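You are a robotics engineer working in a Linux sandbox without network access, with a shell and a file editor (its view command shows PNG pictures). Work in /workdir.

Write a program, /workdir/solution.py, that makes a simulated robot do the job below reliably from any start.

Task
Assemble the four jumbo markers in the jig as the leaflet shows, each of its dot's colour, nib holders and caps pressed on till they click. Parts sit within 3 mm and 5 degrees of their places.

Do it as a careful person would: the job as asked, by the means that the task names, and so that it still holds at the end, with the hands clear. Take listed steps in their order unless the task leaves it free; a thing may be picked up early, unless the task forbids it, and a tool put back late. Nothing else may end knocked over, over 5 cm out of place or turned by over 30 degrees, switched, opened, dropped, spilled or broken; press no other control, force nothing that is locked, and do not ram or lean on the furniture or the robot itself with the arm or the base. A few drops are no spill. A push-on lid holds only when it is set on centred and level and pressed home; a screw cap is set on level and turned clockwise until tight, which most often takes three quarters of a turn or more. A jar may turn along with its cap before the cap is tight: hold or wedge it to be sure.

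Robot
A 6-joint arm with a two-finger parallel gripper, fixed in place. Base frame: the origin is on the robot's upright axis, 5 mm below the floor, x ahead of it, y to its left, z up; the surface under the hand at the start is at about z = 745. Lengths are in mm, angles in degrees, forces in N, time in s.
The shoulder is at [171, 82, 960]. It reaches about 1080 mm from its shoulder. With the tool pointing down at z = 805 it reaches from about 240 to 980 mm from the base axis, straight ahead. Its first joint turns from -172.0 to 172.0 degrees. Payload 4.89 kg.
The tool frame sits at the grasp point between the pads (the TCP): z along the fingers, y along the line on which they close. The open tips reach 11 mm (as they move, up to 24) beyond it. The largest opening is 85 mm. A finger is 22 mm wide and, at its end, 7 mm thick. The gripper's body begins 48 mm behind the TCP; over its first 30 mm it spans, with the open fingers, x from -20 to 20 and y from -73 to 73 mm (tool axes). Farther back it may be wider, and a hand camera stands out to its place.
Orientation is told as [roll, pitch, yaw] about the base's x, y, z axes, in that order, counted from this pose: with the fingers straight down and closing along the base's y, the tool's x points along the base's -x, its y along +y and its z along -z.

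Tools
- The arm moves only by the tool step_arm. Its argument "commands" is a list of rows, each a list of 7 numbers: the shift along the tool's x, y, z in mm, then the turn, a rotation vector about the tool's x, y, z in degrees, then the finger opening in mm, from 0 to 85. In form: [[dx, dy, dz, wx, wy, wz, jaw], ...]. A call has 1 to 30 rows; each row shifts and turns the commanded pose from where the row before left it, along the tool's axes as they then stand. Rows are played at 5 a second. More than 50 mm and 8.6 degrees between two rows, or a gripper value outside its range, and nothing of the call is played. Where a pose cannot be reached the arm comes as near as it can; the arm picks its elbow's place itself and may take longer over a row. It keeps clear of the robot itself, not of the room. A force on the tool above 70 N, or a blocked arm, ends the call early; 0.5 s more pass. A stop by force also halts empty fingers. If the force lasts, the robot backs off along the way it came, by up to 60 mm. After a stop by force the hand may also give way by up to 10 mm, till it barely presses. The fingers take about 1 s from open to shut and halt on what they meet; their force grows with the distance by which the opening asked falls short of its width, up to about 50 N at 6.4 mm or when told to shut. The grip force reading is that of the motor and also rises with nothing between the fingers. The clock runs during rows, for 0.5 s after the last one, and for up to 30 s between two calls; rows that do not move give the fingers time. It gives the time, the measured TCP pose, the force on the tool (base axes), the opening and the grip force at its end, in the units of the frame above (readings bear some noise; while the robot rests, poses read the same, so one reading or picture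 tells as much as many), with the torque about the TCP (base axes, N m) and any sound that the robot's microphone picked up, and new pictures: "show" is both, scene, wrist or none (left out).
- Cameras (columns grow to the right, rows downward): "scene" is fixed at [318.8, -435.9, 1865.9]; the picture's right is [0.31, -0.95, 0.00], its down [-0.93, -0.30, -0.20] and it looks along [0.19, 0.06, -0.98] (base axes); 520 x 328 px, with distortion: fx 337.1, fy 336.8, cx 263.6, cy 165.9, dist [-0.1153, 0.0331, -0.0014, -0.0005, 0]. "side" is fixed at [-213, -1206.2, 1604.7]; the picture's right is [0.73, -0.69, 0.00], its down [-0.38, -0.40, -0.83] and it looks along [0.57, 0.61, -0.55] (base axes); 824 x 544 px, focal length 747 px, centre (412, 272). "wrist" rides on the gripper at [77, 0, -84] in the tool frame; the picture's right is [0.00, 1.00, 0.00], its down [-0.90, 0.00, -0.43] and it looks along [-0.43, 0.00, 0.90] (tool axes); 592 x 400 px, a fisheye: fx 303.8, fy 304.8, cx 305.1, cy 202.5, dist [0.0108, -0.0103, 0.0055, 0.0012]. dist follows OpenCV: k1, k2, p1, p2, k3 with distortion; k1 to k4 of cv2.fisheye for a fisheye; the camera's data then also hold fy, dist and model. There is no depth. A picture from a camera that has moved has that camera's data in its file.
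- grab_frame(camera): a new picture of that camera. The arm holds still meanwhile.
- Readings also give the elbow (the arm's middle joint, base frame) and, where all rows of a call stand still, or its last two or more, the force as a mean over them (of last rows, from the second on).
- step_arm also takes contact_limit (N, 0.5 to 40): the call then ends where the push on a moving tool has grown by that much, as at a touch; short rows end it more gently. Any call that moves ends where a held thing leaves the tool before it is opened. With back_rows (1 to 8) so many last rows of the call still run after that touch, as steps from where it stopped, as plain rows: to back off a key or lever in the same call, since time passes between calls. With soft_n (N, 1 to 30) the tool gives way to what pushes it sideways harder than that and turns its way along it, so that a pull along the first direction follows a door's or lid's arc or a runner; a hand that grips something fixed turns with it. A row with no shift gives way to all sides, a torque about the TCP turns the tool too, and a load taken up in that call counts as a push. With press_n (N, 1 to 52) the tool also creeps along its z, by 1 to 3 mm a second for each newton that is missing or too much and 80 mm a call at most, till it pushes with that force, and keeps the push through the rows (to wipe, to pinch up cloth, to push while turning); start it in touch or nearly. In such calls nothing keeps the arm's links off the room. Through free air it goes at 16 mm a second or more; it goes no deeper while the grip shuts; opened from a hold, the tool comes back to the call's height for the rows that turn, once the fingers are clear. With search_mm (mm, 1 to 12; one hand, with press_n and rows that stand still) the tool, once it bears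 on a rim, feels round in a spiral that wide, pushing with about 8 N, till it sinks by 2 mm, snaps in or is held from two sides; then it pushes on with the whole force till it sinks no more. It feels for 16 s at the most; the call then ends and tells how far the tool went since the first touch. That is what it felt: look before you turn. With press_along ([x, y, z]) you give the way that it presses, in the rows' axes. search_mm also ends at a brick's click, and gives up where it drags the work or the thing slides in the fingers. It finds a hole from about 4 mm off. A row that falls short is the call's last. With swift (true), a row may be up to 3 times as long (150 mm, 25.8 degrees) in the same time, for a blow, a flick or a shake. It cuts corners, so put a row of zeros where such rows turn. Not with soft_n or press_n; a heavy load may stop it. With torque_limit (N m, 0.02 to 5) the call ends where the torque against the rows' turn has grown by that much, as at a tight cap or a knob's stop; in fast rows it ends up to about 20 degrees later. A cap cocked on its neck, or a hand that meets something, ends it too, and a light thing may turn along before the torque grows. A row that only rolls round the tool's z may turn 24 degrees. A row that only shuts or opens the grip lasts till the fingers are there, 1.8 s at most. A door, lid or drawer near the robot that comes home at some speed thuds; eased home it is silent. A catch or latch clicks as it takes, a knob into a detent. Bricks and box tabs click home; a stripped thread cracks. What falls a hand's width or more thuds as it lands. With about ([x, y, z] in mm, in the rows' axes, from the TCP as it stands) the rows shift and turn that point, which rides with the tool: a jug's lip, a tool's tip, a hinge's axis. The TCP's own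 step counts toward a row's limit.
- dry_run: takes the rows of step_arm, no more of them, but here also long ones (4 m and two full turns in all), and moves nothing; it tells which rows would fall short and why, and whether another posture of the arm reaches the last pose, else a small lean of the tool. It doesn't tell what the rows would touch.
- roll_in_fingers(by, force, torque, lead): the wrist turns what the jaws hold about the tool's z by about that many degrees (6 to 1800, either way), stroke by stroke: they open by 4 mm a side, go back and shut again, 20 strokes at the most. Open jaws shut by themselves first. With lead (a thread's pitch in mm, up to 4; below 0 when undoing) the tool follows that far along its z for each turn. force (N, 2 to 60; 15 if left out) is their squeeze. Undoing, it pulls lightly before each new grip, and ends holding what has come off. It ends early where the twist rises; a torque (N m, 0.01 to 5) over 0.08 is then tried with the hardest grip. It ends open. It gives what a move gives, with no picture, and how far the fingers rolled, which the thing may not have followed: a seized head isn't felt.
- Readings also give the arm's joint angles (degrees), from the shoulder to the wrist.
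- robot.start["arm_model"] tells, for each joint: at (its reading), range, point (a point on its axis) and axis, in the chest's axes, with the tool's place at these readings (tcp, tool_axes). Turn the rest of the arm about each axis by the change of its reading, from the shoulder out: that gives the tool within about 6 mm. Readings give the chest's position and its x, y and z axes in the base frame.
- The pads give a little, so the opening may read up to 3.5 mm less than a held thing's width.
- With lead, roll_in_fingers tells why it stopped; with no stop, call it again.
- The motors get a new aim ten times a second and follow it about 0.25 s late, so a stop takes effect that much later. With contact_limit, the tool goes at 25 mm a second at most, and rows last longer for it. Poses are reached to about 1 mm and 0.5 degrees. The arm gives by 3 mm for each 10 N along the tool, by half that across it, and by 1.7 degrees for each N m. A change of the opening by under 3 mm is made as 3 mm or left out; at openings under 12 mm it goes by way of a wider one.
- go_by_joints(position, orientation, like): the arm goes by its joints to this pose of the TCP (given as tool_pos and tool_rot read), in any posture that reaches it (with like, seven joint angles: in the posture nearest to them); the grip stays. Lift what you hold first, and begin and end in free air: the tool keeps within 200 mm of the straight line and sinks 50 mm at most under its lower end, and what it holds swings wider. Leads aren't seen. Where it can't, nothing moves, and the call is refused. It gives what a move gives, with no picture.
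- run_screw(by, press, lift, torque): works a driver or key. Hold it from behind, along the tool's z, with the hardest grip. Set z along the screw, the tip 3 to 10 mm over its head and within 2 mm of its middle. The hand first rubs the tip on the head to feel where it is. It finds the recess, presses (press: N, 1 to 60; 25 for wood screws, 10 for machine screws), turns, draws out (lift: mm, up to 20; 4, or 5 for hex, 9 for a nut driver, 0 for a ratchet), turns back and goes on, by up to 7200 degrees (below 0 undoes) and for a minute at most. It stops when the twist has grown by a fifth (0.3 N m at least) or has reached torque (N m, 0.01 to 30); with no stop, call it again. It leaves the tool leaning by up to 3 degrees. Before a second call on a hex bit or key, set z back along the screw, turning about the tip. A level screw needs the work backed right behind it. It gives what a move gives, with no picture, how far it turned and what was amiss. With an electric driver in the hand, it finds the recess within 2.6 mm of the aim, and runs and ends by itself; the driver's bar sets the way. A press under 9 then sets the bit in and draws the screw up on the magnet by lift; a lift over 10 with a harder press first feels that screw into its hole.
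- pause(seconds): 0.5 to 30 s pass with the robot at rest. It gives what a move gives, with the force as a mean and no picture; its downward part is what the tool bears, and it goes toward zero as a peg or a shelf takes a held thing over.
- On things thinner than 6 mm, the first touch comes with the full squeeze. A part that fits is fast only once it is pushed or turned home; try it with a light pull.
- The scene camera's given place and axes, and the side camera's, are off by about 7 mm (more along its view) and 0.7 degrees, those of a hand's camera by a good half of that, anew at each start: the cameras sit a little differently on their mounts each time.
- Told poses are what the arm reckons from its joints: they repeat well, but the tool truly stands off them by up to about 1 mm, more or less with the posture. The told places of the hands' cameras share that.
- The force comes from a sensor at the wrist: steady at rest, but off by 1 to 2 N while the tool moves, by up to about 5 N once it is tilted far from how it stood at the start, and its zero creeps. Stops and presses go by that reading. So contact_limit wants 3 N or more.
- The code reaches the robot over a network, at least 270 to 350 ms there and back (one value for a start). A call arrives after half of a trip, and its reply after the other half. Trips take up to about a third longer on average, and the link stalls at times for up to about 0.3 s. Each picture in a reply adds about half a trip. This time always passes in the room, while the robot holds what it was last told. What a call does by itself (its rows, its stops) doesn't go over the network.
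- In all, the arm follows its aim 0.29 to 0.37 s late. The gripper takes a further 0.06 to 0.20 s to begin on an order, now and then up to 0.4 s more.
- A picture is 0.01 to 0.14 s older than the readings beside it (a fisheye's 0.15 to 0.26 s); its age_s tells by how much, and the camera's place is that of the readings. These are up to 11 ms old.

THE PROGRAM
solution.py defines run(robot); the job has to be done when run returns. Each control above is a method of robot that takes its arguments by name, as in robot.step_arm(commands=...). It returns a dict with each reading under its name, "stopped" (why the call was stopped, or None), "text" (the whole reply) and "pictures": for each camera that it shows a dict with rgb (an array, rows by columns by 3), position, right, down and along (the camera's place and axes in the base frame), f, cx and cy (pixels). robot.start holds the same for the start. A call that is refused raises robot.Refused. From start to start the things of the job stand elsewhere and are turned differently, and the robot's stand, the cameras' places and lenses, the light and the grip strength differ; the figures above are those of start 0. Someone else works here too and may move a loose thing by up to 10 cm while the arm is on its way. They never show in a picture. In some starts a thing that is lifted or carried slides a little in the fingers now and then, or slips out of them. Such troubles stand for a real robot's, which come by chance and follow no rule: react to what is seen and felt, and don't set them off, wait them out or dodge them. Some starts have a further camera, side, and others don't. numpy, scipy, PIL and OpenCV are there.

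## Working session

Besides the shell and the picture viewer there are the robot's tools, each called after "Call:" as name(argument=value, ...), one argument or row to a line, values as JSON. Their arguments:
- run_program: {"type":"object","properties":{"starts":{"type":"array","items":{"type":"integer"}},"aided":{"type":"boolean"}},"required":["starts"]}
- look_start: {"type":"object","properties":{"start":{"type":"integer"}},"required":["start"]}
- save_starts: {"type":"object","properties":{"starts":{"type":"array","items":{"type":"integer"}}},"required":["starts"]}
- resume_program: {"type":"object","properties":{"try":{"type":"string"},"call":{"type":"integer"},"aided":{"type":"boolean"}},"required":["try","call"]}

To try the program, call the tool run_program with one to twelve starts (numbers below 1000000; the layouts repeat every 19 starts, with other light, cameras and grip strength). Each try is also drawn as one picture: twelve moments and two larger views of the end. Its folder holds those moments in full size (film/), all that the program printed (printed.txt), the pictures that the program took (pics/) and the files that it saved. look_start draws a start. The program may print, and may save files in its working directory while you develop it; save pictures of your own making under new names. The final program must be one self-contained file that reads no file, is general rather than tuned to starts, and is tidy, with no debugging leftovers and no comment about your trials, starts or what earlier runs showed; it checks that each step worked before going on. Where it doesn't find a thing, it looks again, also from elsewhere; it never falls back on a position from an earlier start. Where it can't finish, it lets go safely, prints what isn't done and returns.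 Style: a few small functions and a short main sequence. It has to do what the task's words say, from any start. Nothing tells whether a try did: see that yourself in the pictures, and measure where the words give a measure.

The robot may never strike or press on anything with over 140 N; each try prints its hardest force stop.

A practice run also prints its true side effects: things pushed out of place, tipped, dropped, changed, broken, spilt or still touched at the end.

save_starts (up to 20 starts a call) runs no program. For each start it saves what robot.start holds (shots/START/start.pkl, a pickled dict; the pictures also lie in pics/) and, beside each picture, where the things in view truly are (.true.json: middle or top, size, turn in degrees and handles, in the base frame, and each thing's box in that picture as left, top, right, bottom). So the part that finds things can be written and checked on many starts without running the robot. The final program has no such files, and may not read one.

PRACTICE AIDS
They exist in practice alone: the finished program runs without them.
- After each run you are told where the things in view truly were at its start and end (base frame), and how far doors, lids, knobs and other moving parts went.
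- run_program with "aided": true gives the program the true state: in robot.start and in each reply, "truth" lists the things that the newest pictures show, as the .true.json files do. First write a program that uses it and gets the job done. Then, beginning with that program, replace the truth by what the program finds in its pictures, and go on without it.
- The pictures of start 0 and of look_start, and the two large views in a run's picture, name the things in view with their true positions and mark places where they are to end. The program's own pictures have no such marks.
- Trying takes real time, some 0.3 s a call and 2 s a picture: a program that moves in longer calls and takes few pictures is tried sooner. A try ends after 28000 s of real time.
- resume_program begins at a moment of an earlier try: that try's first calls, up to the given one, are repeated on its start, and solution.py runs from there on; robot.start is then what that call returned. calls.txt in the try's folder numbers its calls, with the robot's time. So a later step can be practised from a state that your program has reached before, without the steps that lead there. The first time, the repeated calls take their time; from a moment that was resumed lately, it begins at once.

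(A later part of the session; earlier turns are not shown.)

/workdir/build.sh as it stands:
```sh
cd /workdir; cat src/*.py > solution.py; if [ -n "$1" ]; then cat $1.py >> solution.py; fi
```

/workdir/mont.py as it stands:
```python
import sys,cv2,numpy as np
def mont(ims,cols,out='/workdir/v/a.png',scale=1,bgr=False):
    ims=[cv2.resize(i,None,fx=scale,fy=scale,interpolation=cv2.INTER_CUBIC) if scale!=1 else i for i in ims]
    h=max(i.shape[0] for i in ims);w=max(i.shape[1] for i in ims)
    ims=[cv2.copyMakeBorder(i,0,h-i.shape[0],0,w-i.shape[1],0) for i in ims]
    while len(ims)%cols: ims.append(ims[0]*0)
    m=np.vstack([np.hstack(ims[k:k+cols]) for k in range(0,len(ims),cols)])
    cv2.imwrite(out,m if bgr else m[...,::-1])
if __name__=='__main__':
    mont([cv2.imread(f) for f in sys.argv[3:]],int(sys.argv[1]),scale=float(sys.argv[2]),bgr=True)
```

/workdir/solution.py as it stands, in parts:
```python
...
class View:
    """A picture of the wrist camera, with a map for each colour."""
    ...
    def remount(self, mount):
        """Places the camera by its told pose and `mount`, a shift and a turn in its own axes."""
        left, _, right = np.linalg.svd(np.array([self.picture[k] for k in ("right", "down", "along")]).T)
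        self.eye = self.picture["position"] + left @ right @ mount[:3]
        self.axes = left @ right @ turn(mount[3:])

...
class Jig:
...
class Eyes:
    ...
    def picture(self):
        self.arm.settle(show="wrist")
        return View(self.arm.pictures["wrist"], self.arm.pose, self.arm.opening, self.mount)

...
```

```bash
cd /workdir; cut -c1-210 runs/011_start0/log.txt | head -150; tail -1 runs/011_start0/log.txt
```

```text
#39 t77 Jig(middle=array([ 571.66990246, -325.29519074,  782.57015386]), yaw=np.float64(-3.913501236252978), scale=np.float64(1.0201990081521553), order=('green', 'red', 'blue', 'black')) 744.8227905556411 moun
 matches {'green ink core': 0.87, 'green cap': 0.92, 'green nib holder': 0.86, 'green barrel': 0.64, 'blue ink core': 0.98, 'blue cap': 0.97, 'blue nib holder': 0.85, 'blue barrel': 0.68, 'red ink core': 0.95, 
  #43 inspect blue nib holder m0.70 at [ 531.  -417.9  756.7] ax [-0.41 -0.91  0.  ] err [-0.  -0.1  0.3] tilt 90 yaw -115.0 2 
  #43 roll blue nib holder [-15.   7.  -0.]
    #47 t113 1 {'contact_limit': 4} pos [535.2, -405.1, 793.1] F [0.7, 0.2, 0.8] op 0.0 stopped in row 1: the force on the tool changed by as much as was asked; the commanded pose now lies on the row's line, as
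    #48 t115 4 {'press_n': 5} pos [536.5, -405.6, 792.8] F [1.3, 0.7, 4.6] op 0.0   
    #49 t117 6 {'press_n': 5} pos [521.8, -398.8, 793.0] F [1.0, 1.5, 4.4] op 0.0   
  #56 inspect blue nib holder m0.63 at [ 520.9 -420.   756.7] ax [-0.44 -0.9   0.  ] err [ 1.1  2.  -1.7] tilt 109 yaw 178.0 2 
  #60 inspect red cap m0.96 at [ 624.2 -789.3  756. ] ax [-0.92  0.38 -0.  ] err [-0.2  1.3  1. ] tilt 90 yaw 158.0 2 [None, 0.32]
  #64 inspect black nib holder m0.77 at [ 766.5 -711.8  756.7] ax [0.66 0.75 0.  ] err [1.5 0.8 0.3] tilt 90 yaw 48.0 2 
  #64 take black nib holder slant 90 w 51.0 open 65.0 cost 32
   hover 1 black nib holder m0.74 at [ 766.7 -711.6  756.7] ax [0.66 0.75 0.  ] err [1.3 0.6 0.3] tilt 90 yaw 48.0
   hover 3 black nib holder m0.75 at [ 766.6 -711.7  756.7] ax [0.66 0.75 0.  ] err [1.4 0.7 0.3] tilt 90 yaw 48.0
    #69 t163 1 {'contact_limit': 8} pos [761.2, -706.3, 769.9] F [0.1, 0.5, 0.6] op 65.2   
   held 50.8
  #71 lay black nib holder [ 407. -208.  757.]
    #73 t175 1 {'contact_limit': 4} pos [420.7, -212.9, 772.5] F [0.5, -0.4, 0.3] op 50.8 stopped in row 1: the force on the tool changed by as much as was asked; the commanded pose now lies on the row's line, 
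   FORGET black nib holder
  #80 SEARCH black nib holder
  #90 inspect black nib holder m0.61 at [ 423.  -231.2  756.7] ax [1.   0.03 0.  ] err [-1.   0.2 -0.7] tilt 110 yaw -102.0 2 
#90 t213 FIT black barrel
  #94 inspect black barrel m0.50 at [ 547.2 -111.6  787.7] ax [0. 0. 1.] err [-0.2  0.6  0.3] tilt 0 yaw -58.0 2 
  #94 take black barrel slant 0 w 24.5 open 38.5 cost 0
   hover 1 black barrel m0.40 at [ 547.2 -111.9  787.7] ax [0. 0. 1.] err [-0.2  0.9  0.3] tilt 0 yaw -58.0
   hover 3 black barrel m0.46 at [ 547.2 -111.8  787.7] ax [0. 0. 1.] err [-0.2  0.8  0.3] tilt 0 yaw -58.0
    #99 t237 2 {'contact_limit': 8} pos [547.0, -112.1, 806.5] F [1.2, 0.2, 0.7] op 38.4   
   held 23.9
  #101 insert black barrel [ 601.5 -247.6  813.6]
   #103 in hand: black barrel m0.46 at [ 601.6 -247.8  836.9] ax [0. 0. 1.] err [ 0.4 -0.2  1.1] tilt 0 yaw -68.0 op 23.9
    #105 t248 1 {'contact_limit': 7} pos [601.5, -247.4, 812.8] F [1.0, 0.2, 0.9] op 23.9   
  done black barrel m0.00 at [ 601.5 -247.6  793.7] ax [0. 0. 1.] err [ 0.5  0.6 -0.7] tilt 0 yaw -67.0
#108 t253 FIT green barrel
  #113 inspect green barrel m0.63 at [722.1 -92.  787.7] ax [0. 0. 1.] err [-0.1  1.   0.3] tilt 0 yaw 163.0 2 
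  #113 take green barrel slant 0 w 24.5 open 38.5 cost 0
   hover 1 green barrel m0.45 at [722.  -92.2 787.7] ax [0. 0. 1.] err [0.  1.2 0.3] tilt 0 yaw 163.0
   hover 3 green barrel m0.57 at [722.1 -92.1 787.7] ax [0. 0. 1.] err [-0.1  1.1  0.3] tilt 0 yaw 163.0
    #118 t278 2 {'contact_limit': 8} pos [721.3, -92.6, 807.2] F [0.5, -0.3, 0.3] op 38.4   
   held 24.4
  #120 insert green barrel [ 590.7 -406.4  813.6]
   #122 in hand: green barrel m0.57 at [ 589.4 -406.9  838.4] ax [ 0.01 -0.    1.  ] err [ 0.6 -0.1  0.6] tilt 0 yaw 143.0 op 24.4
    #124 t290 1 {'contact_limit': 7} pos [590.1, -405.7, 812.7] F [0.3, 0.7, 1.1] op 24.4   
  done green barrel m0.00 at [ 590.7 -406.4  793.7] ax [0. 0. 1.] err [ 0.3  0.4 -0.7] tilt 0 yaw 143.0
#127 t294 FIT red barrel
  #132 inspect red barrel m0.70 at [ 734.1 -346.1  787.7] ax [0. 0. 1.] err [-0.1  0.1  0.3] tilt 0 yaw -70.0 2 
  #132 take red barrel slant 0 w 24.5 open 38.5 cost 0
   hover 1 red barrel m0.62 at [ 733.9 -346.9  787.7] ax [0. 0. 1.] err [0.1 0.9 0.3] tilt 0 yaw -70.0
   hover 3 red barrel m0.66 at [ 733.9 -346.7  787.7] ax [0. 0. 1.] err [0.1 0.7 0.3] tilt 0 yaw -70.0
    #137 t318 2 {'contact_limit': 8} pos [734.3, -346.9, 818.5] F [0.3, 0.2, 0.5] op 38.8   
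   held 23.9
  #139 insert red barrel [ 594.3 -353.4  824.5]
   #141 in hand: red barrel m0.66 at [ 593.9 -353.8  837.7] ax [0. 0. 1.] err [ 0.1  0.8 -0.7] tilt 0 yaw -90.0 op 23.9
    #143 t329 1 {'contact_limit': 7} pos [594.7, -353.2, 824.5] F [-1.4, -2.3, 3.0] op 23.9   
  done red barrel m0.00 at [ 594.3 -353.4  793.7] ax [0. 0. 1.] err [ 0.7  1.4 -0.7] tilt 0 yaw -91.0
#146 t334 FIT blue barrel
  #151 inspect blue barrel m0.58 at [744.9  64.2 787.7] ax [0. 0. 1.] err [0.1 0.8 0.3] tilt 0 yaw -145.0 2 
  #151 take blue barrel slant 0 w 24.5 open 38.5 cost 0
   hover 1 blue barrel m0.66 at [744.8  63.8 787.7] ax [0. 0. 1.] err [0.2 1.2 0.3] tilt 0 yaw -145.0
   hover 3 blue barrel m0.60 at [744.8  63.9 787.7] ax [0. 0. 1.] err [0.2 1.1 0.3] tilt 0 yaw -145.0
    #156 t357 2 {'contact_limit': 8} pos [744.5, 64.0, 818.2] F [0.3, 0.6, -0.4] op 38.4   
   held 24.4
  #158 insert blue barrel [ 597.9 -300.5  824.5]
   #160 in hand: blue barrel m0.60 at [ 598.  -300.5  835.9] ax [ 0. -0.  1.] err [0.  0.5 0.1] tilt 1 yaw 165.0 op 24.4
    #162 t369 1 {'contact_limit': 7} pos [598.1, -300.5, 854.2] F [-0.3, 0.9, -0.2] op 24.4 stopped in row 1: the force on the tool changed by as much as was asked; the commanded pose now lies on the row's line
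    #163 t370 1 {'contact_limit': 7} pos [597.9, -300.4, 853.7] F [-0.2, 0.5, -0.1] op 24.4 stopped in row 1: the force on the tool changed by as much as was asked; the commanded pose now lies on the row's line
    #164 t375 5 {'press_n': 10, 'search_mm': 5} pos [598.1, -300.1, 824.0] F [-0.1, -0.3, 0.5] op 24.4 stopped in row 5: it sank and bears again, or is held from two sides; the commanded pose is now the measure
  done blue barrel m0.00 at [ 597.9 -300.5  793.7] ax [0. 0. 1.] err [ 0.1  0.5 -0.7] tilt 0 yaw 165.0
  #172 inspect red cap m0.98 at [ 624. -789.  756.] ax [-0.93  0.37  0.  ] err [0. 1. 1.] tilt 90 yaw 158.0 2 [None, 0.36]
#172 t393 FIT blue ink core
  #176 inspect blue ink core m0.88 at [597.6 -90.8 795.7] ax [0. 0. 1.] err [0.4 0.8 0.3] tilt 0 yaw -94.0 2 
  #176 take blue ink core slant 0 w 14.3 open 28.3 cost 0
   hover 1 blue ink core m0.83 at [596.9 -90.9 795.7] ax [0. 0. 1.] err [1.1 0.9 0.3] tilt 0 yaw -94.0
   hover 3 blue ink core m0.85 at [597.4 -90.8 795.7] ax [0. 0. 1.] err [0.6 0.8 0.3] tilt 0 yaw -94.0
    #181 t417 1 {'contact_limit': 8} pos [596.7, -91.2, 850.8] F [0.4, 0.0, 0.0] op 28.4   
   held 14.4
  #183 insert blue ink core [ 597.9 -300.5  855.9]
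   #185 in hand: blue ink core m0.85 at [ 596.8 -300.6  893.7] ax [0. 0. 1.] err [1.2 0.6 0.3] tilt 1 yaw -113.0 op 14.4
    #187 t430 2 {'contact_limit': 7} pos [598.0, -300.2, 862.6] F [0.4, 0.7, -0.3] op 14.4   
  done blue ink core m0.00 at [ 597.9 -300.5  800.3] ax [0. 0. 1.] err [ 0.1  0.5 -0.3] tilt 0 yaw -120.0
#190 t435 FIT black ink core
  #195 inspect black ink core m0.71 at [604.5  14.5 795.7] ax [0. 0. 1.] err [-0.5  0.5  0.3] tilt 0 yaw -94.0 2 
  #195 take black ink core slant 0 w 14.3 open 28.3 cost 0
   hover 1 black ink core m0.55 at [603.4  15.2 795.7] ax [0. 0. 1.] err [ 0.6 -0.2  0.3] tilt 0 yaw -94.0
   hover 3 black ink core m0.63 at [604.   14.5 795.7] ax [0. 0. 1.] err [-0.   0.5  0.3] tilt 0 yaw -94.0
    #200 t458 1 {'contact_limit': 8} pos [604.2, 14.5, 850.7] F [0.4, 0.0, 0.5] op 28.4   
   held 14.4
  #202 insert black ink core [ 601.5 -247.6  855.9]
   #204 in hand: black ink core m0.63 at [ 602.3 -247.8  894.6] ax [0. 0. 1.] err [0.7 0.8 0.4] tilt 0 yaw -114.0 op 14.4
    #206 t473 2 {'contact_limit': 7} pos [601.5, -247.3, 862.5] F [0.4, 0.7, 0.3] op 14.4   
  done black ink core m0.00 at [ 601.5 -247.6  800.3] ax [0. 0. 1.] err [ 0.5  0.6 -0.3] tilt 0 yaw -121.0
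#209 t477 FIT red ink core
  #214 inspect red ink core m0.93 at [608.1  67.  795.7] ax [0. 0. 1.] err [-0.1  1.   0.3] tilt 0 yaw -94.0 2 
  #214 take red ink core slant 0 w 14.3 open 28.3 cost 0
   hover 1 red ink core m0.83 at [607.1  67.  795.7] ax [0. 0. 1.] err [0.9 1.  0.3] tilt 0 yaw -94.0
   hover 3 red ink core m0.89 at [607.9  67.1 795.7] ax [0. 0. 1.] err [0.1 0.9 0.3] tilt 0 yaw -94.0
    #219 t499 1 {'contact_limit': 8} pos [607.7, 67.2, 850.7] F [0.3, 0.0, 0.4] op 28.8   
   held 14.0
  #221 insert red ink core [ 594.3 -353.4  855.9]
   #223 in hand: red ink core m0.89 at [ 592.7 -353.3  892.5] ax [-0. -0.  1.] err [0.3 0.3 0.5] tilt 0 yaw -134.0 op 14.0
    #225 t514 2 {'contact_limit': 7} pos [593.8, -353.2, 862.4] F [0.1, 0.0, 0.4] op 14.0   
  done red ink core m0.00 at [ 594.3 -353.4  800.3] ax [0. 0. 1.] err [ 0.7  0.4 -0.3] tilt 0 yaw -133.0
#228 t518 FIT green ink core
  #233 inspect green ink core m0.92 at [601.  -37.9 795.7] ax [0. 0. 1.] err [-0.   0.9  0.3] tilt 0 yaw -94.0 2 
  #233 take green ink core slant 0 w 14.3 open 28.3 cost 0
   hover 1 green ink core m0.83 at [600.3 -38.1 795.7] ax [0. 0. 1.] err [0.7 1.1 0.3] tilt 0 yaw -94.0
   hover 3 green ink core m0.88 at [600.9 -37.9 795.7] ax [0. 0. 1.] err [0.1 0.9 0.3] tilt 0 yaw -94.0
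    #238 t540 1 {'contact_limit': 8} pos [601.0, -37.7, 851.0] F [1.3, -0.1, 0.9] op 28.4   
   held 14.4
  #240 insert green ink core [ 590.7 -406.4  855.9]
   #242 in hand: green ink core m0.88 at [ 592.2 -406.   894. ] ax [ 0. -0.  1.] err [ 0.8  0.  -0. ] tilt 0 yaw -124.0 op 14.4
    #244 t555 2 {'contact_limit': 7} pos [591.1, -406.4, 862.2] F [0.7, 0.4, -0.5] op 14.4   
  done green ink core m0.00 at [ 590.7 -406.4  800.3] ax [0. 0. 1.] err [ 0.3  1.4 -0.3] tilt 0 yaw -120.0
#247 t560 FIT black nib holder
  #252 inspect black nib holder m0.61 at [ 422.8 -231.9  756.7] ax [ 1.   -0.01  0.  ] err [-0.8  0.9 -0.7] tilt 110 yaw -102.0 2 
  #252 take black nib holder slant 52 w 23.7 open 37.7 cost 4
   hover 1 None
   hover 3 black nib holder m0.61 at [ 422.8 -231.9  756.7] ax [ 1.   -0.01  0.  ] err [-0.8  0.9 -0.7] tilt 110 yaw -102.0
    #257 t583 1 {'contact_limit': 8} pos [417.5, -232.0, 773.4] F [-0.4, 0.7, 0.7] op 37.2   
   held 24.4
  #259 insert black nib holder [ 586.4 -242.1  846.6]
   #261 in hand: black nib holder m0.61 at [ 601.7 -247.   884.1] ax [ 0. -0.  1.] err [ 1.3 -0.  -0.1] tilt 20 yaw -79.0 op 24.4
    #263 t596 1 {'contact_limit': 7} pos [586.1, -242.7, 869.3] F [0.0, 0.8, 2.3] op 24.4 stopped in row 1: the force on the tool changed by as much as was asked; the commanded pose now lies on the row's line, 
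    #264 t597 1 {'contact_limit': 7} pos [586.2, -242.8, 869.2] F [1.4, 0.1, 2.6] op 24.4 stopped in row 1: the force on the tool changed by as much as was asked; the commanded pose now lies on the row's line, 
    #265 t612 5 {'press_n': 10, 'search_mm': 5} pos [591.1, -244.9, 857.8] F [0.4, 0.0, 2.9] op 24.4 stopped in row 5: it sank and bears again, or is held from two sides; the commanded pose is now the measured 
    #266 t614 1 {'contact_limit': 7} pos [591.1, -245.0, 857.8] F [0.8, 0.6, 2.9] op 24.4 stopped in row 1: the force on the tool changed by as much as was asked; the commanded pose now lies on the row's line, 
    #267 t623 5 {'press_n': 10, 'search_mm': 5} pos [594.0, -244.9, 852.5] F [-0.2, 0.3, 3.8] op 24.4 stopped in row 5: it sank and bears again, or is held from two sides; the commanded pose is now the measured
    #268 t626 8 {'press_n': 20} pos [593.9, -245.0, 851.7] F [-1.3, 1.4, 19.7] op 24.4   
    #269 t628 8 {'press_n': 36} pos [592.7, -245.0, 851.4] F [-2.5, 2.2, 35.1] op 24.4   
    #270 t631 8 {'press_n': 52} pos [592.9, -244.8, 849.5] F [-0.5, -0.2, 52.1] op 24.4   
    #271 t633 5 {'press_n': 2} pos [594.8, -245.3, 851.2] F [-0.5, 0.7, 5.0] op 24.4   
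the black nib holder didn't click
#275 t640 FIT green nib holder
  #280 inspect green nib holder m0.78 at [ 491.5 -317.9  756.7] ax [-0.3  -0.96  0.  ] err [ 0.5 -0.1  0.3] tilt 90 yaw -107.0 2 
  #280 take green nib holder slant 60 w 23.7 open 37.7 cost 5
   hover 1 green nib holder m0.92 at [ 491.4 -317.7  756.7] ax [-0.29 -0.96  0.  ] err [ 0.6 -0.3  0.3] tilt 90 yaw -107.0
   hover 3 green nib holder m0.82 at [ 491.4 -317.7  756.7] ax [-0.29 -0.96  0.  ] err [ 0.6 -0.3  0.3] tilt 90 yaw -107.0
    #285 t667 1 {'contact_limit': 8} pos [492.3, -314.3, 773.2] F [0.4, -0.1, -0.5] op 37.7   
   held 24.4
  #287 insert green nib holder [ 575.  -400.7  848.6]
   #289 in hand: green nib holder m0.82 at [ 590.2 -406.3  883.7] ax [-0.  0.  1.] err [-0.2  0.3  1.3] tilt 1 yaw 160.0 op 24.4
    #291 t680 1 {'contact_limit': 7} pos [575.1, -400.2, 852.5] F [0.6, -0.4, 2.4] op 24.4 stopped in row 1: the force on the tool changed by as much as was asked; the commanded pose now lies on the row's line,
    #292 t683 8 {'press_n': 20} pos [574.5, -400.2, 846.7] F [2.5, 1.8, 18.9] op 24.4  snap 
    #293 t685 5 {'press_n': 2} pos [575.5, -400.5, 847.2] F [1.2, 0.3, 2.1] op 24.4   
  done green nib holder m0.00 at [ 590.7 -406.4  851.7] ax [0. 0. 1.] err [0.3 1.4 0.3] tilt 1 yaw 160.0
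#296 t690 FIT red nib holder
  #301 inspect red nib holder m0.93 at [ 683.4 -600.   756.7] ax [-0.52 -0.85  0.  ] err [-0.4  0.   0.3] tilt 90 yaw -121.0 2 
  #301 take red nib holder slant 60 w 23.7 open 37.7 cost 5
   hover 1 red nib holder m0.99 at [ 683.2 -599.4  756.7] ax [-0.52 -0.86  0.  ] err [-0.2 -0.6  0.3] tilt 90 yaw -121.0
   hover 3 red nib holder m0.93 at [ 683.3 -599.5  756.7] ax [-0.51 -0.86  0.  ] err [-0.3 -0.5  0.3] tilt 90 yaw -121.0
    #306 t714 1 {'contact_limit': 8} pos [684.9, -595.9, 773.5] F [0.8, -0.7, -0.1] op 37.9   
   held 24.4
END calls 596 pics 139 clock 1583.8 real 1251 cpu 90
```

View /workdir/runs/011_start0/film.png

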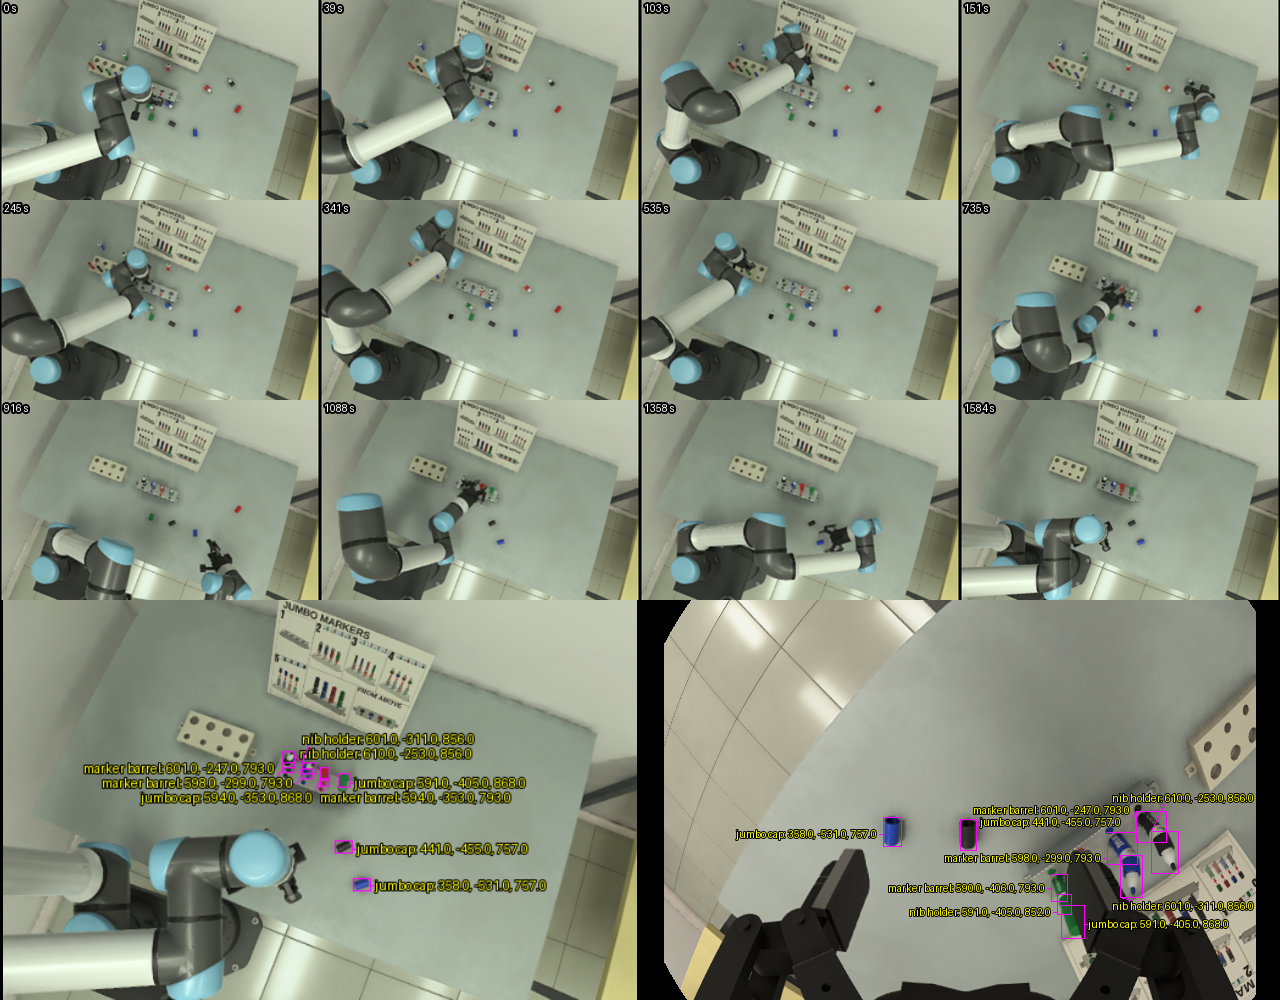

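```bash
cd /workdir
sed -n 151,330p runs/011_start0/log.txt | grep -v hover | sed 's/stopped in row.*/STOP/' | cut -c1-170 | head -110
```

```text
  #308 insert red nib holder [ 578.6 -347.7  848.6]
   #310 in hand: red nib holder m0.93 at [ 595.2 -353.1  884.2] ax [-0. -0.  1.] err [0.8 0.1 1.8] tilt 1 yaw 161.0 op 24.4
    #312 t728 1 {'contact_limit': 7} pos [578.6, -347.6, 852.2] F [1.3, 0.2, 1.8] op 24.4 STOP
    #313 t731 8 {'press_n': 20} pos [578.0, -347.0, 846.6] F [0.6, 1.2, 17.9] op 24.4  snap 
    #314 t733 5 {'press_n': 2} pos [578.6, -347.8, 847.2] F [1.1, 0.6, 3.1] op 24.4   
  done red nib holder m0.00 at [ 594.3 -353.4  851.7] ax [0. 0. 1.] err [-0.3  1.4  0.3] tilt 1 yaw 162.0
#317 t738 FIT blue nib holder
  #322 inspect blue nib holder m0.60 at [ 520.8 -419.6  756.7] ax [-0.42 -0.91  0.  ] err [ 1.2  1.6 -1.7] tilt 109 yaw 178.0 2 
  #322 take blue nib holder slant 30 w 23.7 open 29.7 cost 29
    #327 t766 1 {'contact_limit': 8} pos [519.2, -423.6, 768.5] F [0.8, -0.1, 1.1] op 29.5   
   held 24.4
  #329 insert blue nib holder [ 597.9 -288.6  855.8]
   #332 in hand: blue nib holder m0.60 at [ 598.5 -301.2  883.9] ax [-0.  0.  1.] err [-0.5 -1.8 -1.9] tilt 19 yaw 130.0 op 24.4
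    #334 t783 1 {'contact_limit': 7} pos [598.0, -288.2, 879.7] F [0.1, -0.1, 2.2] op 24.4 STOP
    #335 t784 1 {'contact_limit': 7} pos [598.1, -288.5, 879.7] F [-0.1, 0.5, 1.9] op 24.4 STOP
    #336 t795 5 {'press_n': 10, 'search_mm': 5} pos [598.5, -293.9, 863.6] F [0.0, 0.4, 2.5] op 24.4 STOP
    #337 t798 8 {'press_n': 20} pos [599.3, -293.9, 862.7] F [-1.7, 1.3, 19.6] op 24.4   
    #338 t800 8 {'press_n': 36} pos [599.6, -295.0, 861.8] F [-2.7, 0.5, 34.3] op 24.4   
    #339 t803 8 {'press_n': 52} pos [599.7, -294.7, 859.9] F [-6.5, -2.0, 51.3] op 24.4   
    #340 t805 5 {'press_n': 2} pos [598.8, -294.6, 860.9] F [0.1, -0.4, 3.2] op 23.9   
the blue nib holder didn't click
#344 t811 FIT black cap
  #349 inspect black cap m0.86 at [ 436.9 -457.4  756. ] ax [-0.19 -0.98  0.  ] err [0.1 0.4 1. ] tilt 90 yaw -101.0 2 [0.98, 0.31]
  #349 take black cap slant 60 w 22.4 open 36.4 cost 5
    #354 t837 1 {'contact_limit': 8} pos [436.1, -464.5, 773.5] F [0.6, -0.2, 0.6] op 36.4   
   held 23.2
  #356 insert black cap [ 585.3 -241.7  875.9]
   #358 in hand: black cap m0.81 at [ 602.3 -248.5  909.3] ax [-0. -0.  1.] err [-0.3  0.5  0.7] tilt 1 yaw 160.0 op 23.2
    #360 t850 1 {'contact_limit': 7} pos [585.0, -241.5, 899.0] F [1.0, -0.3, 3.4] op 23.2 STOP
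    #361 t852 1 {'contact_limit': 7} pos [585.2, -241.7, 898.4] F [0.6, 0.7, 3.1] op 23.2 STOP
    #362 t869 5 {'press_n': 10, 'search_mm': 5} pos [581.8, -237.0, 898.9] F [1.5, -1.2, 9.3] op 23.2   [-3.2, 4.7, 0.5]
    #363 t871 1 {'contact_limit': 7} pos [582.1, -236.7, 897.8] F [0.3, 0.0, 1.2] op 23.2 STOP
    #364 t889 5 {'press_n': 10, 'search_mm': 5} pos [584.6, -233.0, 896.3] F [-0.5, -0.3, 8.5] op 23.2   [2.6, 3.9, -0.5]
the black cap doesn't go in
  #366 lay black cap [ 442. -457.  756.]
    #368 t898 1 {'contact_limit': 4} pos [446.6, -460.9, 775.8] F [0.4, 0.0, 1.0] op 23.2 STOP
#370 t901 FIT blue cap
  #375 inspect blue cap m0.97 at [ 426.  -592.5  756. ] ax [0.94 0.34 0.  ] err [1.  0.5 1. ] tilt 90 yaw 20.0 2 [0.71, 0.52]
  #375 take blue cap slant 60 w 22.4 open 36.4 cost 5
    #380 t928 1 {'contact_limit': 8} pos [434.0, -589.2, 773.4] F [-0.3, 0.7, 0.5] op 36.8   
   held 23.2
  #382 insert blue cap [ 581.7 -294.6  875.9]
   #384 in hand: blue cap m0.92 at [ 597.3 -300.3  908.7] ax [-0.  0.  1.] err [-0.3  0.3  0.3] tilt 1 yaw 160.0 op 23.2
    #386 t942 1 {'contact_limit': 7} pos [581.9, -293.9, 891.4] F [0.2, 1.2, 0.8] op 23.2 STOP
    #387 t943 1 {'contact_limit': 7} pos [581.9, -293.2, 886.3] F [0.4, 2.5, 2.4] op 23.2 STOP
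    #388 t961 5 {'press_n': 10, 'search_mm': 5} pos [575.8, -289.7, 884.8] F [2.7, 1.1, 8.8] op 23.2   [-6.1, 3.7, -2.3]
    #389 t962 1 {'contact_limit': 7} pos [576.1, -289.7, 884.6] F [0.9, 0.3, 4.0] op 23.2 STOP
    #390 t980 5 {'press_n': 10, 'search_mm': 5} pos [571.1, -292.7, 882.9] F [0.6, 1.4, 10.9] op 23.2   [-4.3, -2.9, -1.6]
the blue cap doesn't go in
  #392 lay blue cap [ 357. -531.  756.]
    #394 t989 1 {'contact_limit': 4} pos [359.5, -536.5, 774.3] F [0.8, 0.0, 1.3] op 23.2 STOP
#396 t992 FIT green cap
  #401 inspect green cap m0.91 at [ 437.8 -340.4  756. ] ax [ 1.   -0.05 -0.  ] err [1.2 0.4 1. ] tilt 90 yaw -3.0 2 [0.79, None]
  #401 take green cap slant 60 w 22.4 open 36.4 cost 4
    #406 t1016 1 {'contact_limit': 8} pos [445.5, -341.0, 772.8] F [0.1, 0.1, 0.5] op 36.4   
   held 23.2
  #408 insert green cap [ 574.4 -400.5  875.9]
   #410 in hand: green cap m0.90 at [ 589.5 -406.4  908.2] ax [ 0. -0.  1.] err [-0.5  0.4  0.8] tilt 1 yaw 161.0 op 23.2
    #412 t1030 1 {'contact_limit': 7} pos [574.3, -401.0, 875.4] F [0.6, -0.8, 1.2] op 23.2   
    #413 t1032 8 {'press_n': 20} pos [574.0, -400.4, 873.2] F [2.0, 1.1, 18.9] op 23.2  snap 
    #414 t1034 5 {'press_n': 2} pos [575.2, -400.7, 873.7] F [1.0, 0.6, 4.4] op 23.2   
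  done green cap m0.00 at [ 590.7 -406.4  868.5] ax [0. 0. 1.] err [ 0.3  1.4 -0.5] tilt 0 yaw 162.0
#417 t1039 FIT red cap
  #422 inspect red cap m0.98 at [ 624.1 -789.1  756. ] ax [-0.93  0.37  0.  ] err [-0.1  1.1  1. ] tilt 90 yaw 158.0 2 [None, 0.37]
  #422 take red cap slant 60 w 22.4 open 36.4 cost 7
    #427 t1064 1 {'contact_limit': 8} pos [616.4, -785.8, 772.9] F [0.7, 0.4, 0.6] op 36.8   
   held 23.2
  #429 insert red cap [ 578.1 -347.5  875.9]
   #431 in hand: red cap m0.94 at [ 594.3 -353.7  910.2] ax [-0.   -0.01  1.  ] err [-0.3  0.7 -0.2] tilt 1 yaw 160.0 op 23.2
    #433 t1080 1 {'contact_limit': 7} pos [577.8, -347.5, 876.1] F [0.8, 1.0, 4.7] op 23.2   
    #434 t1082 8 {'press_n': 20} pos [577.4, -347.5, 874.5] F [0.6, 1.1, 20.0] op 23.2  snap 
    #435 t1084 5 {'press_n': 2} pos [578.3, -347.1, 875.0] F [1.1, 0.3, 2.3] op 23.2   
  done red cap m0.00 at [ 594.3 -353.4  868.5] ax [0. 0. 1.] err [-0.3  0.4 -0.5] tilt 0 yaw 160.0
#438 t1089 FIT blue cap
  #443 inspect blue cap m0.93 at [ 356.9 -529.7  756. ] ax [ 0.55 -0.84  0.  ] err [0.1 0.7 1. ] tilt 90 yaw 31.0 2 [0.78, None]
  #443 take blue cap slant 30 w 22.4 open 36.4 cost 7
    #448 t1114 1 {'contact_limit': 8} pos [363.5, -538.8, 769.1] F [-1.0, -0.5, 1.1] op 36.8   
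   held 22.8
  #450 insert blue cap [ 586.2 -296.2  879.8]
   #452 in hand: blue cap m0.93 at [ 599.5 -301.3  907.3] ax [0.   0.01 1.  ] err [0.5 0.3 0.7] tilt 1 yaw 146.0 op 22.8
    #454 t1127 1 {'contact_limit': 7} pos [586.5, -296.0, 895.4] F [0.7, 0.9, -0.3] op 22.8 STOP
    #455 t1129 1 {'contact_limit': 7} pos [586.6, -296.1, 894.9] F [0.5, 1.2, 0.7] op 22.8 STOP
    #456 t1133 5 {'press_n': 10, 'search_mm': 5} pos [584.9, -292.8, 889.4] F [0.2, 2.1, 1.1] op 22.8 STOP
    #457 t1134 1 {'contact_limit': 7} pos [584.8, -293.0, 889.4] F [-0.2, 1.7, 0.4] op 22.8 STOP
    #458 t1152 5 {'press_n': 10, 'search_mm': 5} pos [577.7, -291.4, 888.3] F [0.8, 1.0, 7.1] op 22.4   [-7.5, 1.8, -1.2]
the blue cap doesn't go in
  #460 lay blue cap [ 357. -531.  756.]
    #462 t1161 1 {'contact_limit': 4} pos [361.6, -538.4, 769.0] F [-0.1, 0.2, 1.8] op 22.4 STOP
#464 t1164 FIT black cap
  #469 inspect black cap m0.86 at [ 440.7 -456.7  756. ] ax [ 0.7  -0.71  0.  ] err [0.3 0.7 1. ] tilt 90 yaw -128.0 2 [0.92, 0.35]
  #469 take black cap slant 30 w 22.4 open 36.4 cost 7
    #474 t1190 1 {'contact_limit': 8} pos [448.6, -464.7, 768.7] F [-0.5, 0.1, 1.4] op 36.4   
   held 23.2
  #476 insert black cap [ 589.8 -243.3  879.8]
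   #478 in hand: black cap m0.86 at [ 601.5 -247.   907.4] ax [0. 0. 1.] err [-0.5  0.   0.6] tilt 1 yaw 165.0 op 23.2
    #480 t1203 1 {'contact_limit': 7} pos [590.7, -244.4, 903.4] F [0.0, -0.2, 1.2] op 23.2 STOP
    #481 t1204 1 {'contact_limit': 7} pos [590.6, -244.3, 903.3] F [0.8, 0.8, 1.4] op 23.2 STOP
    #482 t1222 5 {'press_n': 10, 'search_mm': 5} pos [586.0, -247.4, 902.8] F [4.6, 0.4, 8.8] op 23.2   [-4.3, -3.4, -0.2]
    #483 t1223 1 {'contact_limit': 7} pos [585.3, -247.1, 902.9] F [0.8, 0.5, 0.7] op 23.2 STOP
    #484 t1241 5 {'press_n': 10, 'search_mm': 5} pos [584.5, -241.4, 902.7] F [1.1, -0.8, 8.3] op 23.2   [-0.6, 5.5, -0.2]
the black cap doesn't go in
  #486 lay black cap [ 442. -457.  756.]
    #488 t1251 1 {'contact_limit': 4} pos [448.4, -463.4, 769.4] F [-0.6, -0.6, 1.0] op 23.2 STOP
#490 t1254 FIT black cap
  #495 inspect black cap m0.86 at [ 440.1 -455.1  756. ] ax [ 0.7  -0.72  0.  ] err [0.9 0.1 1. ] tilt 90 yaw -133.0 2 [0.88, 0.37]
  #495 take black cap slant 30 w 22.4 open 36.4 cost 7
    #500 t1277 1 {'contact_limit': 8} pos [448.6, -463.6, 768.7] F [-0.4, -0.1, 1.4] op 36.4   
   held 22.8
  #502 insert black cap [ 589.8 -243.3  879.8]
   #504 in hand: black cap m0.86 at [ 601.6 -248.   909.1] ax [ 0. -0.  1.] err [ 0.4 -0.  -0.1] tilt 1 yaw 172.0 op 22.8
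```

```bash
cd /workdir && ls -l --time-style=full-iso runs/010_*/data.pkl runs/010_*/film.png runs/011*/ | cut -c24-; du -sh runs/011*; cat > ld.py <<'E'
from solution import *
import pickle
def load(n):
    data,mount,j,start=pickle.load(open(f'/workdir/runs/010_start{n}/data.pkl','rb'))
    jig=Jig(*j); V=[]
    for tag,pic,pose,op,tr in data:
        v=View(pic,pose,op); v.remount(mount); v.tag=tag; v.truth=tr; V.append(v)
    truth={(t['name'],tuple(t['centre'])):t for v in V for t in v.truth}
    return V,jig,list(truth.values())
def loadrun(d,pick=lambda k:True):
    K,mount,j=pickle.load(open(f'/workdir/runs/{d}/data.pkl','rb')); V=[]
    for k in K:
        if pick(k):
            v=View(dict(k['pic'],rgb=cv2.imdecode(k['pic']['rgb'],1)),k['pose'],k['op'],mount); v.k=k; v.tag=k['tag']; V.append(v)
    return V,Jig(*j)
E
python -c "
from ld import *
from mont import mont
V,jig=loadrun('011_start0',lambda k:k['tag'] in('insert','fit'))
print([(v.k['n'],v.tag,v.k['cur']) for v in V][:32])
S=[V[i] for i in (0,1,10,11,16,17,18,19,24,29,28,27)]
mont([v.picture['rgb'][100:,130:470] for v in S],4)
"
```

```text
t 26112072 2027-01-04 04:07:44.811011960 +0000 runs/010_start11/data.pkl
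t  1426394 1970-01-01 00:00:00.000000000 +0000 runs/010_start11/film.png
t 26112079 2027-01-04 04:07:42.363011857 +0000 runs/010_start15/data.pkl
t  1419892 1970-01-01 00:00:00.000000000 +0000 runs/010_start15/film.png
t 26825412 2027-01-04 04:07:43.659011912 +0000 runs/010_start19/data.pkl
t  1247585 1970-01-01 00:00:00.000000000 +0000 runs/010_start19/film.png
t 24685414 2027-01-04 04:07:41.927011839 +0000 runs/010_start33/data.pkl
t  1288912 1970-01-01 00:00:00.000000000 +0000 runs/010_start33/film.png



t    12559 1970-01-01 00:00:00.000000000 +0000 calls.txt
t 43615304 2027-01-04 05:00:59.811146720 +0000 data.pkl
t     4096 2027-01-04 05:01:23.443147717 +0000 film
t  1363667 1970-01-01 00:00:00.000000000 +0000 film.png
t    34711 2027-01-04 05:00:58.688676732 +0000 log.txt
t    12288 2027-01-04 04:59:50.611661760 +0000 pics
t        0 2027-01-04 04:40:07.570775393 +0000 printed.txt
t    62147 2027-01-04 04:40:07.303369002 +0000 solution.py
89M	runs/011_start0
[(103, 'insert', 'black barrel'), (108, 'fit', 'black barrel'), (122, 'insert', 'green barrel'), (127, 'fit', 'green barrel'), (141, 'insert', 'red barrel'), (146, 'fit', 'red barrel'), (160, 'insert', 'blue barrel'), (167, 'fit', 'blue barrel'), (185, 'insert', 'blue ink core'), (190, 'fit', 'blue ink core'), (204, 'insert', 'black ink core'), (209, 'fit', 'black ink core'), (223, 'insert', 'red ink core'), (228, 'fit', 'red ink core'), (242, 'insert', 'green ink core'), (247, 'fit', 'green ink core'), (261, 'insert', 'black nib holder'), (274, 'fit', 'black nib holder'), (289, 'insert', 'green nib holder'), (296, 'fit', 'green nib holder'), (310, 'insert', 'red nib holder'), (317, 'fit', 'red nib holder'), (332, 'insert', 'blue nib holder'), (343, 'fit', 'blue nib holder'), (358, 'insert', 'black cap'), (384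, 'insert', 'blue cap'), (410, 'insert', 'green cap'), (417, 'fit', 'green cap'), (431, 'insert', 'red cap'), (438, 'fit', 'red cap'), (452, 'insert', 'blue cap'), (478, 'insert', 'black cap')]
```

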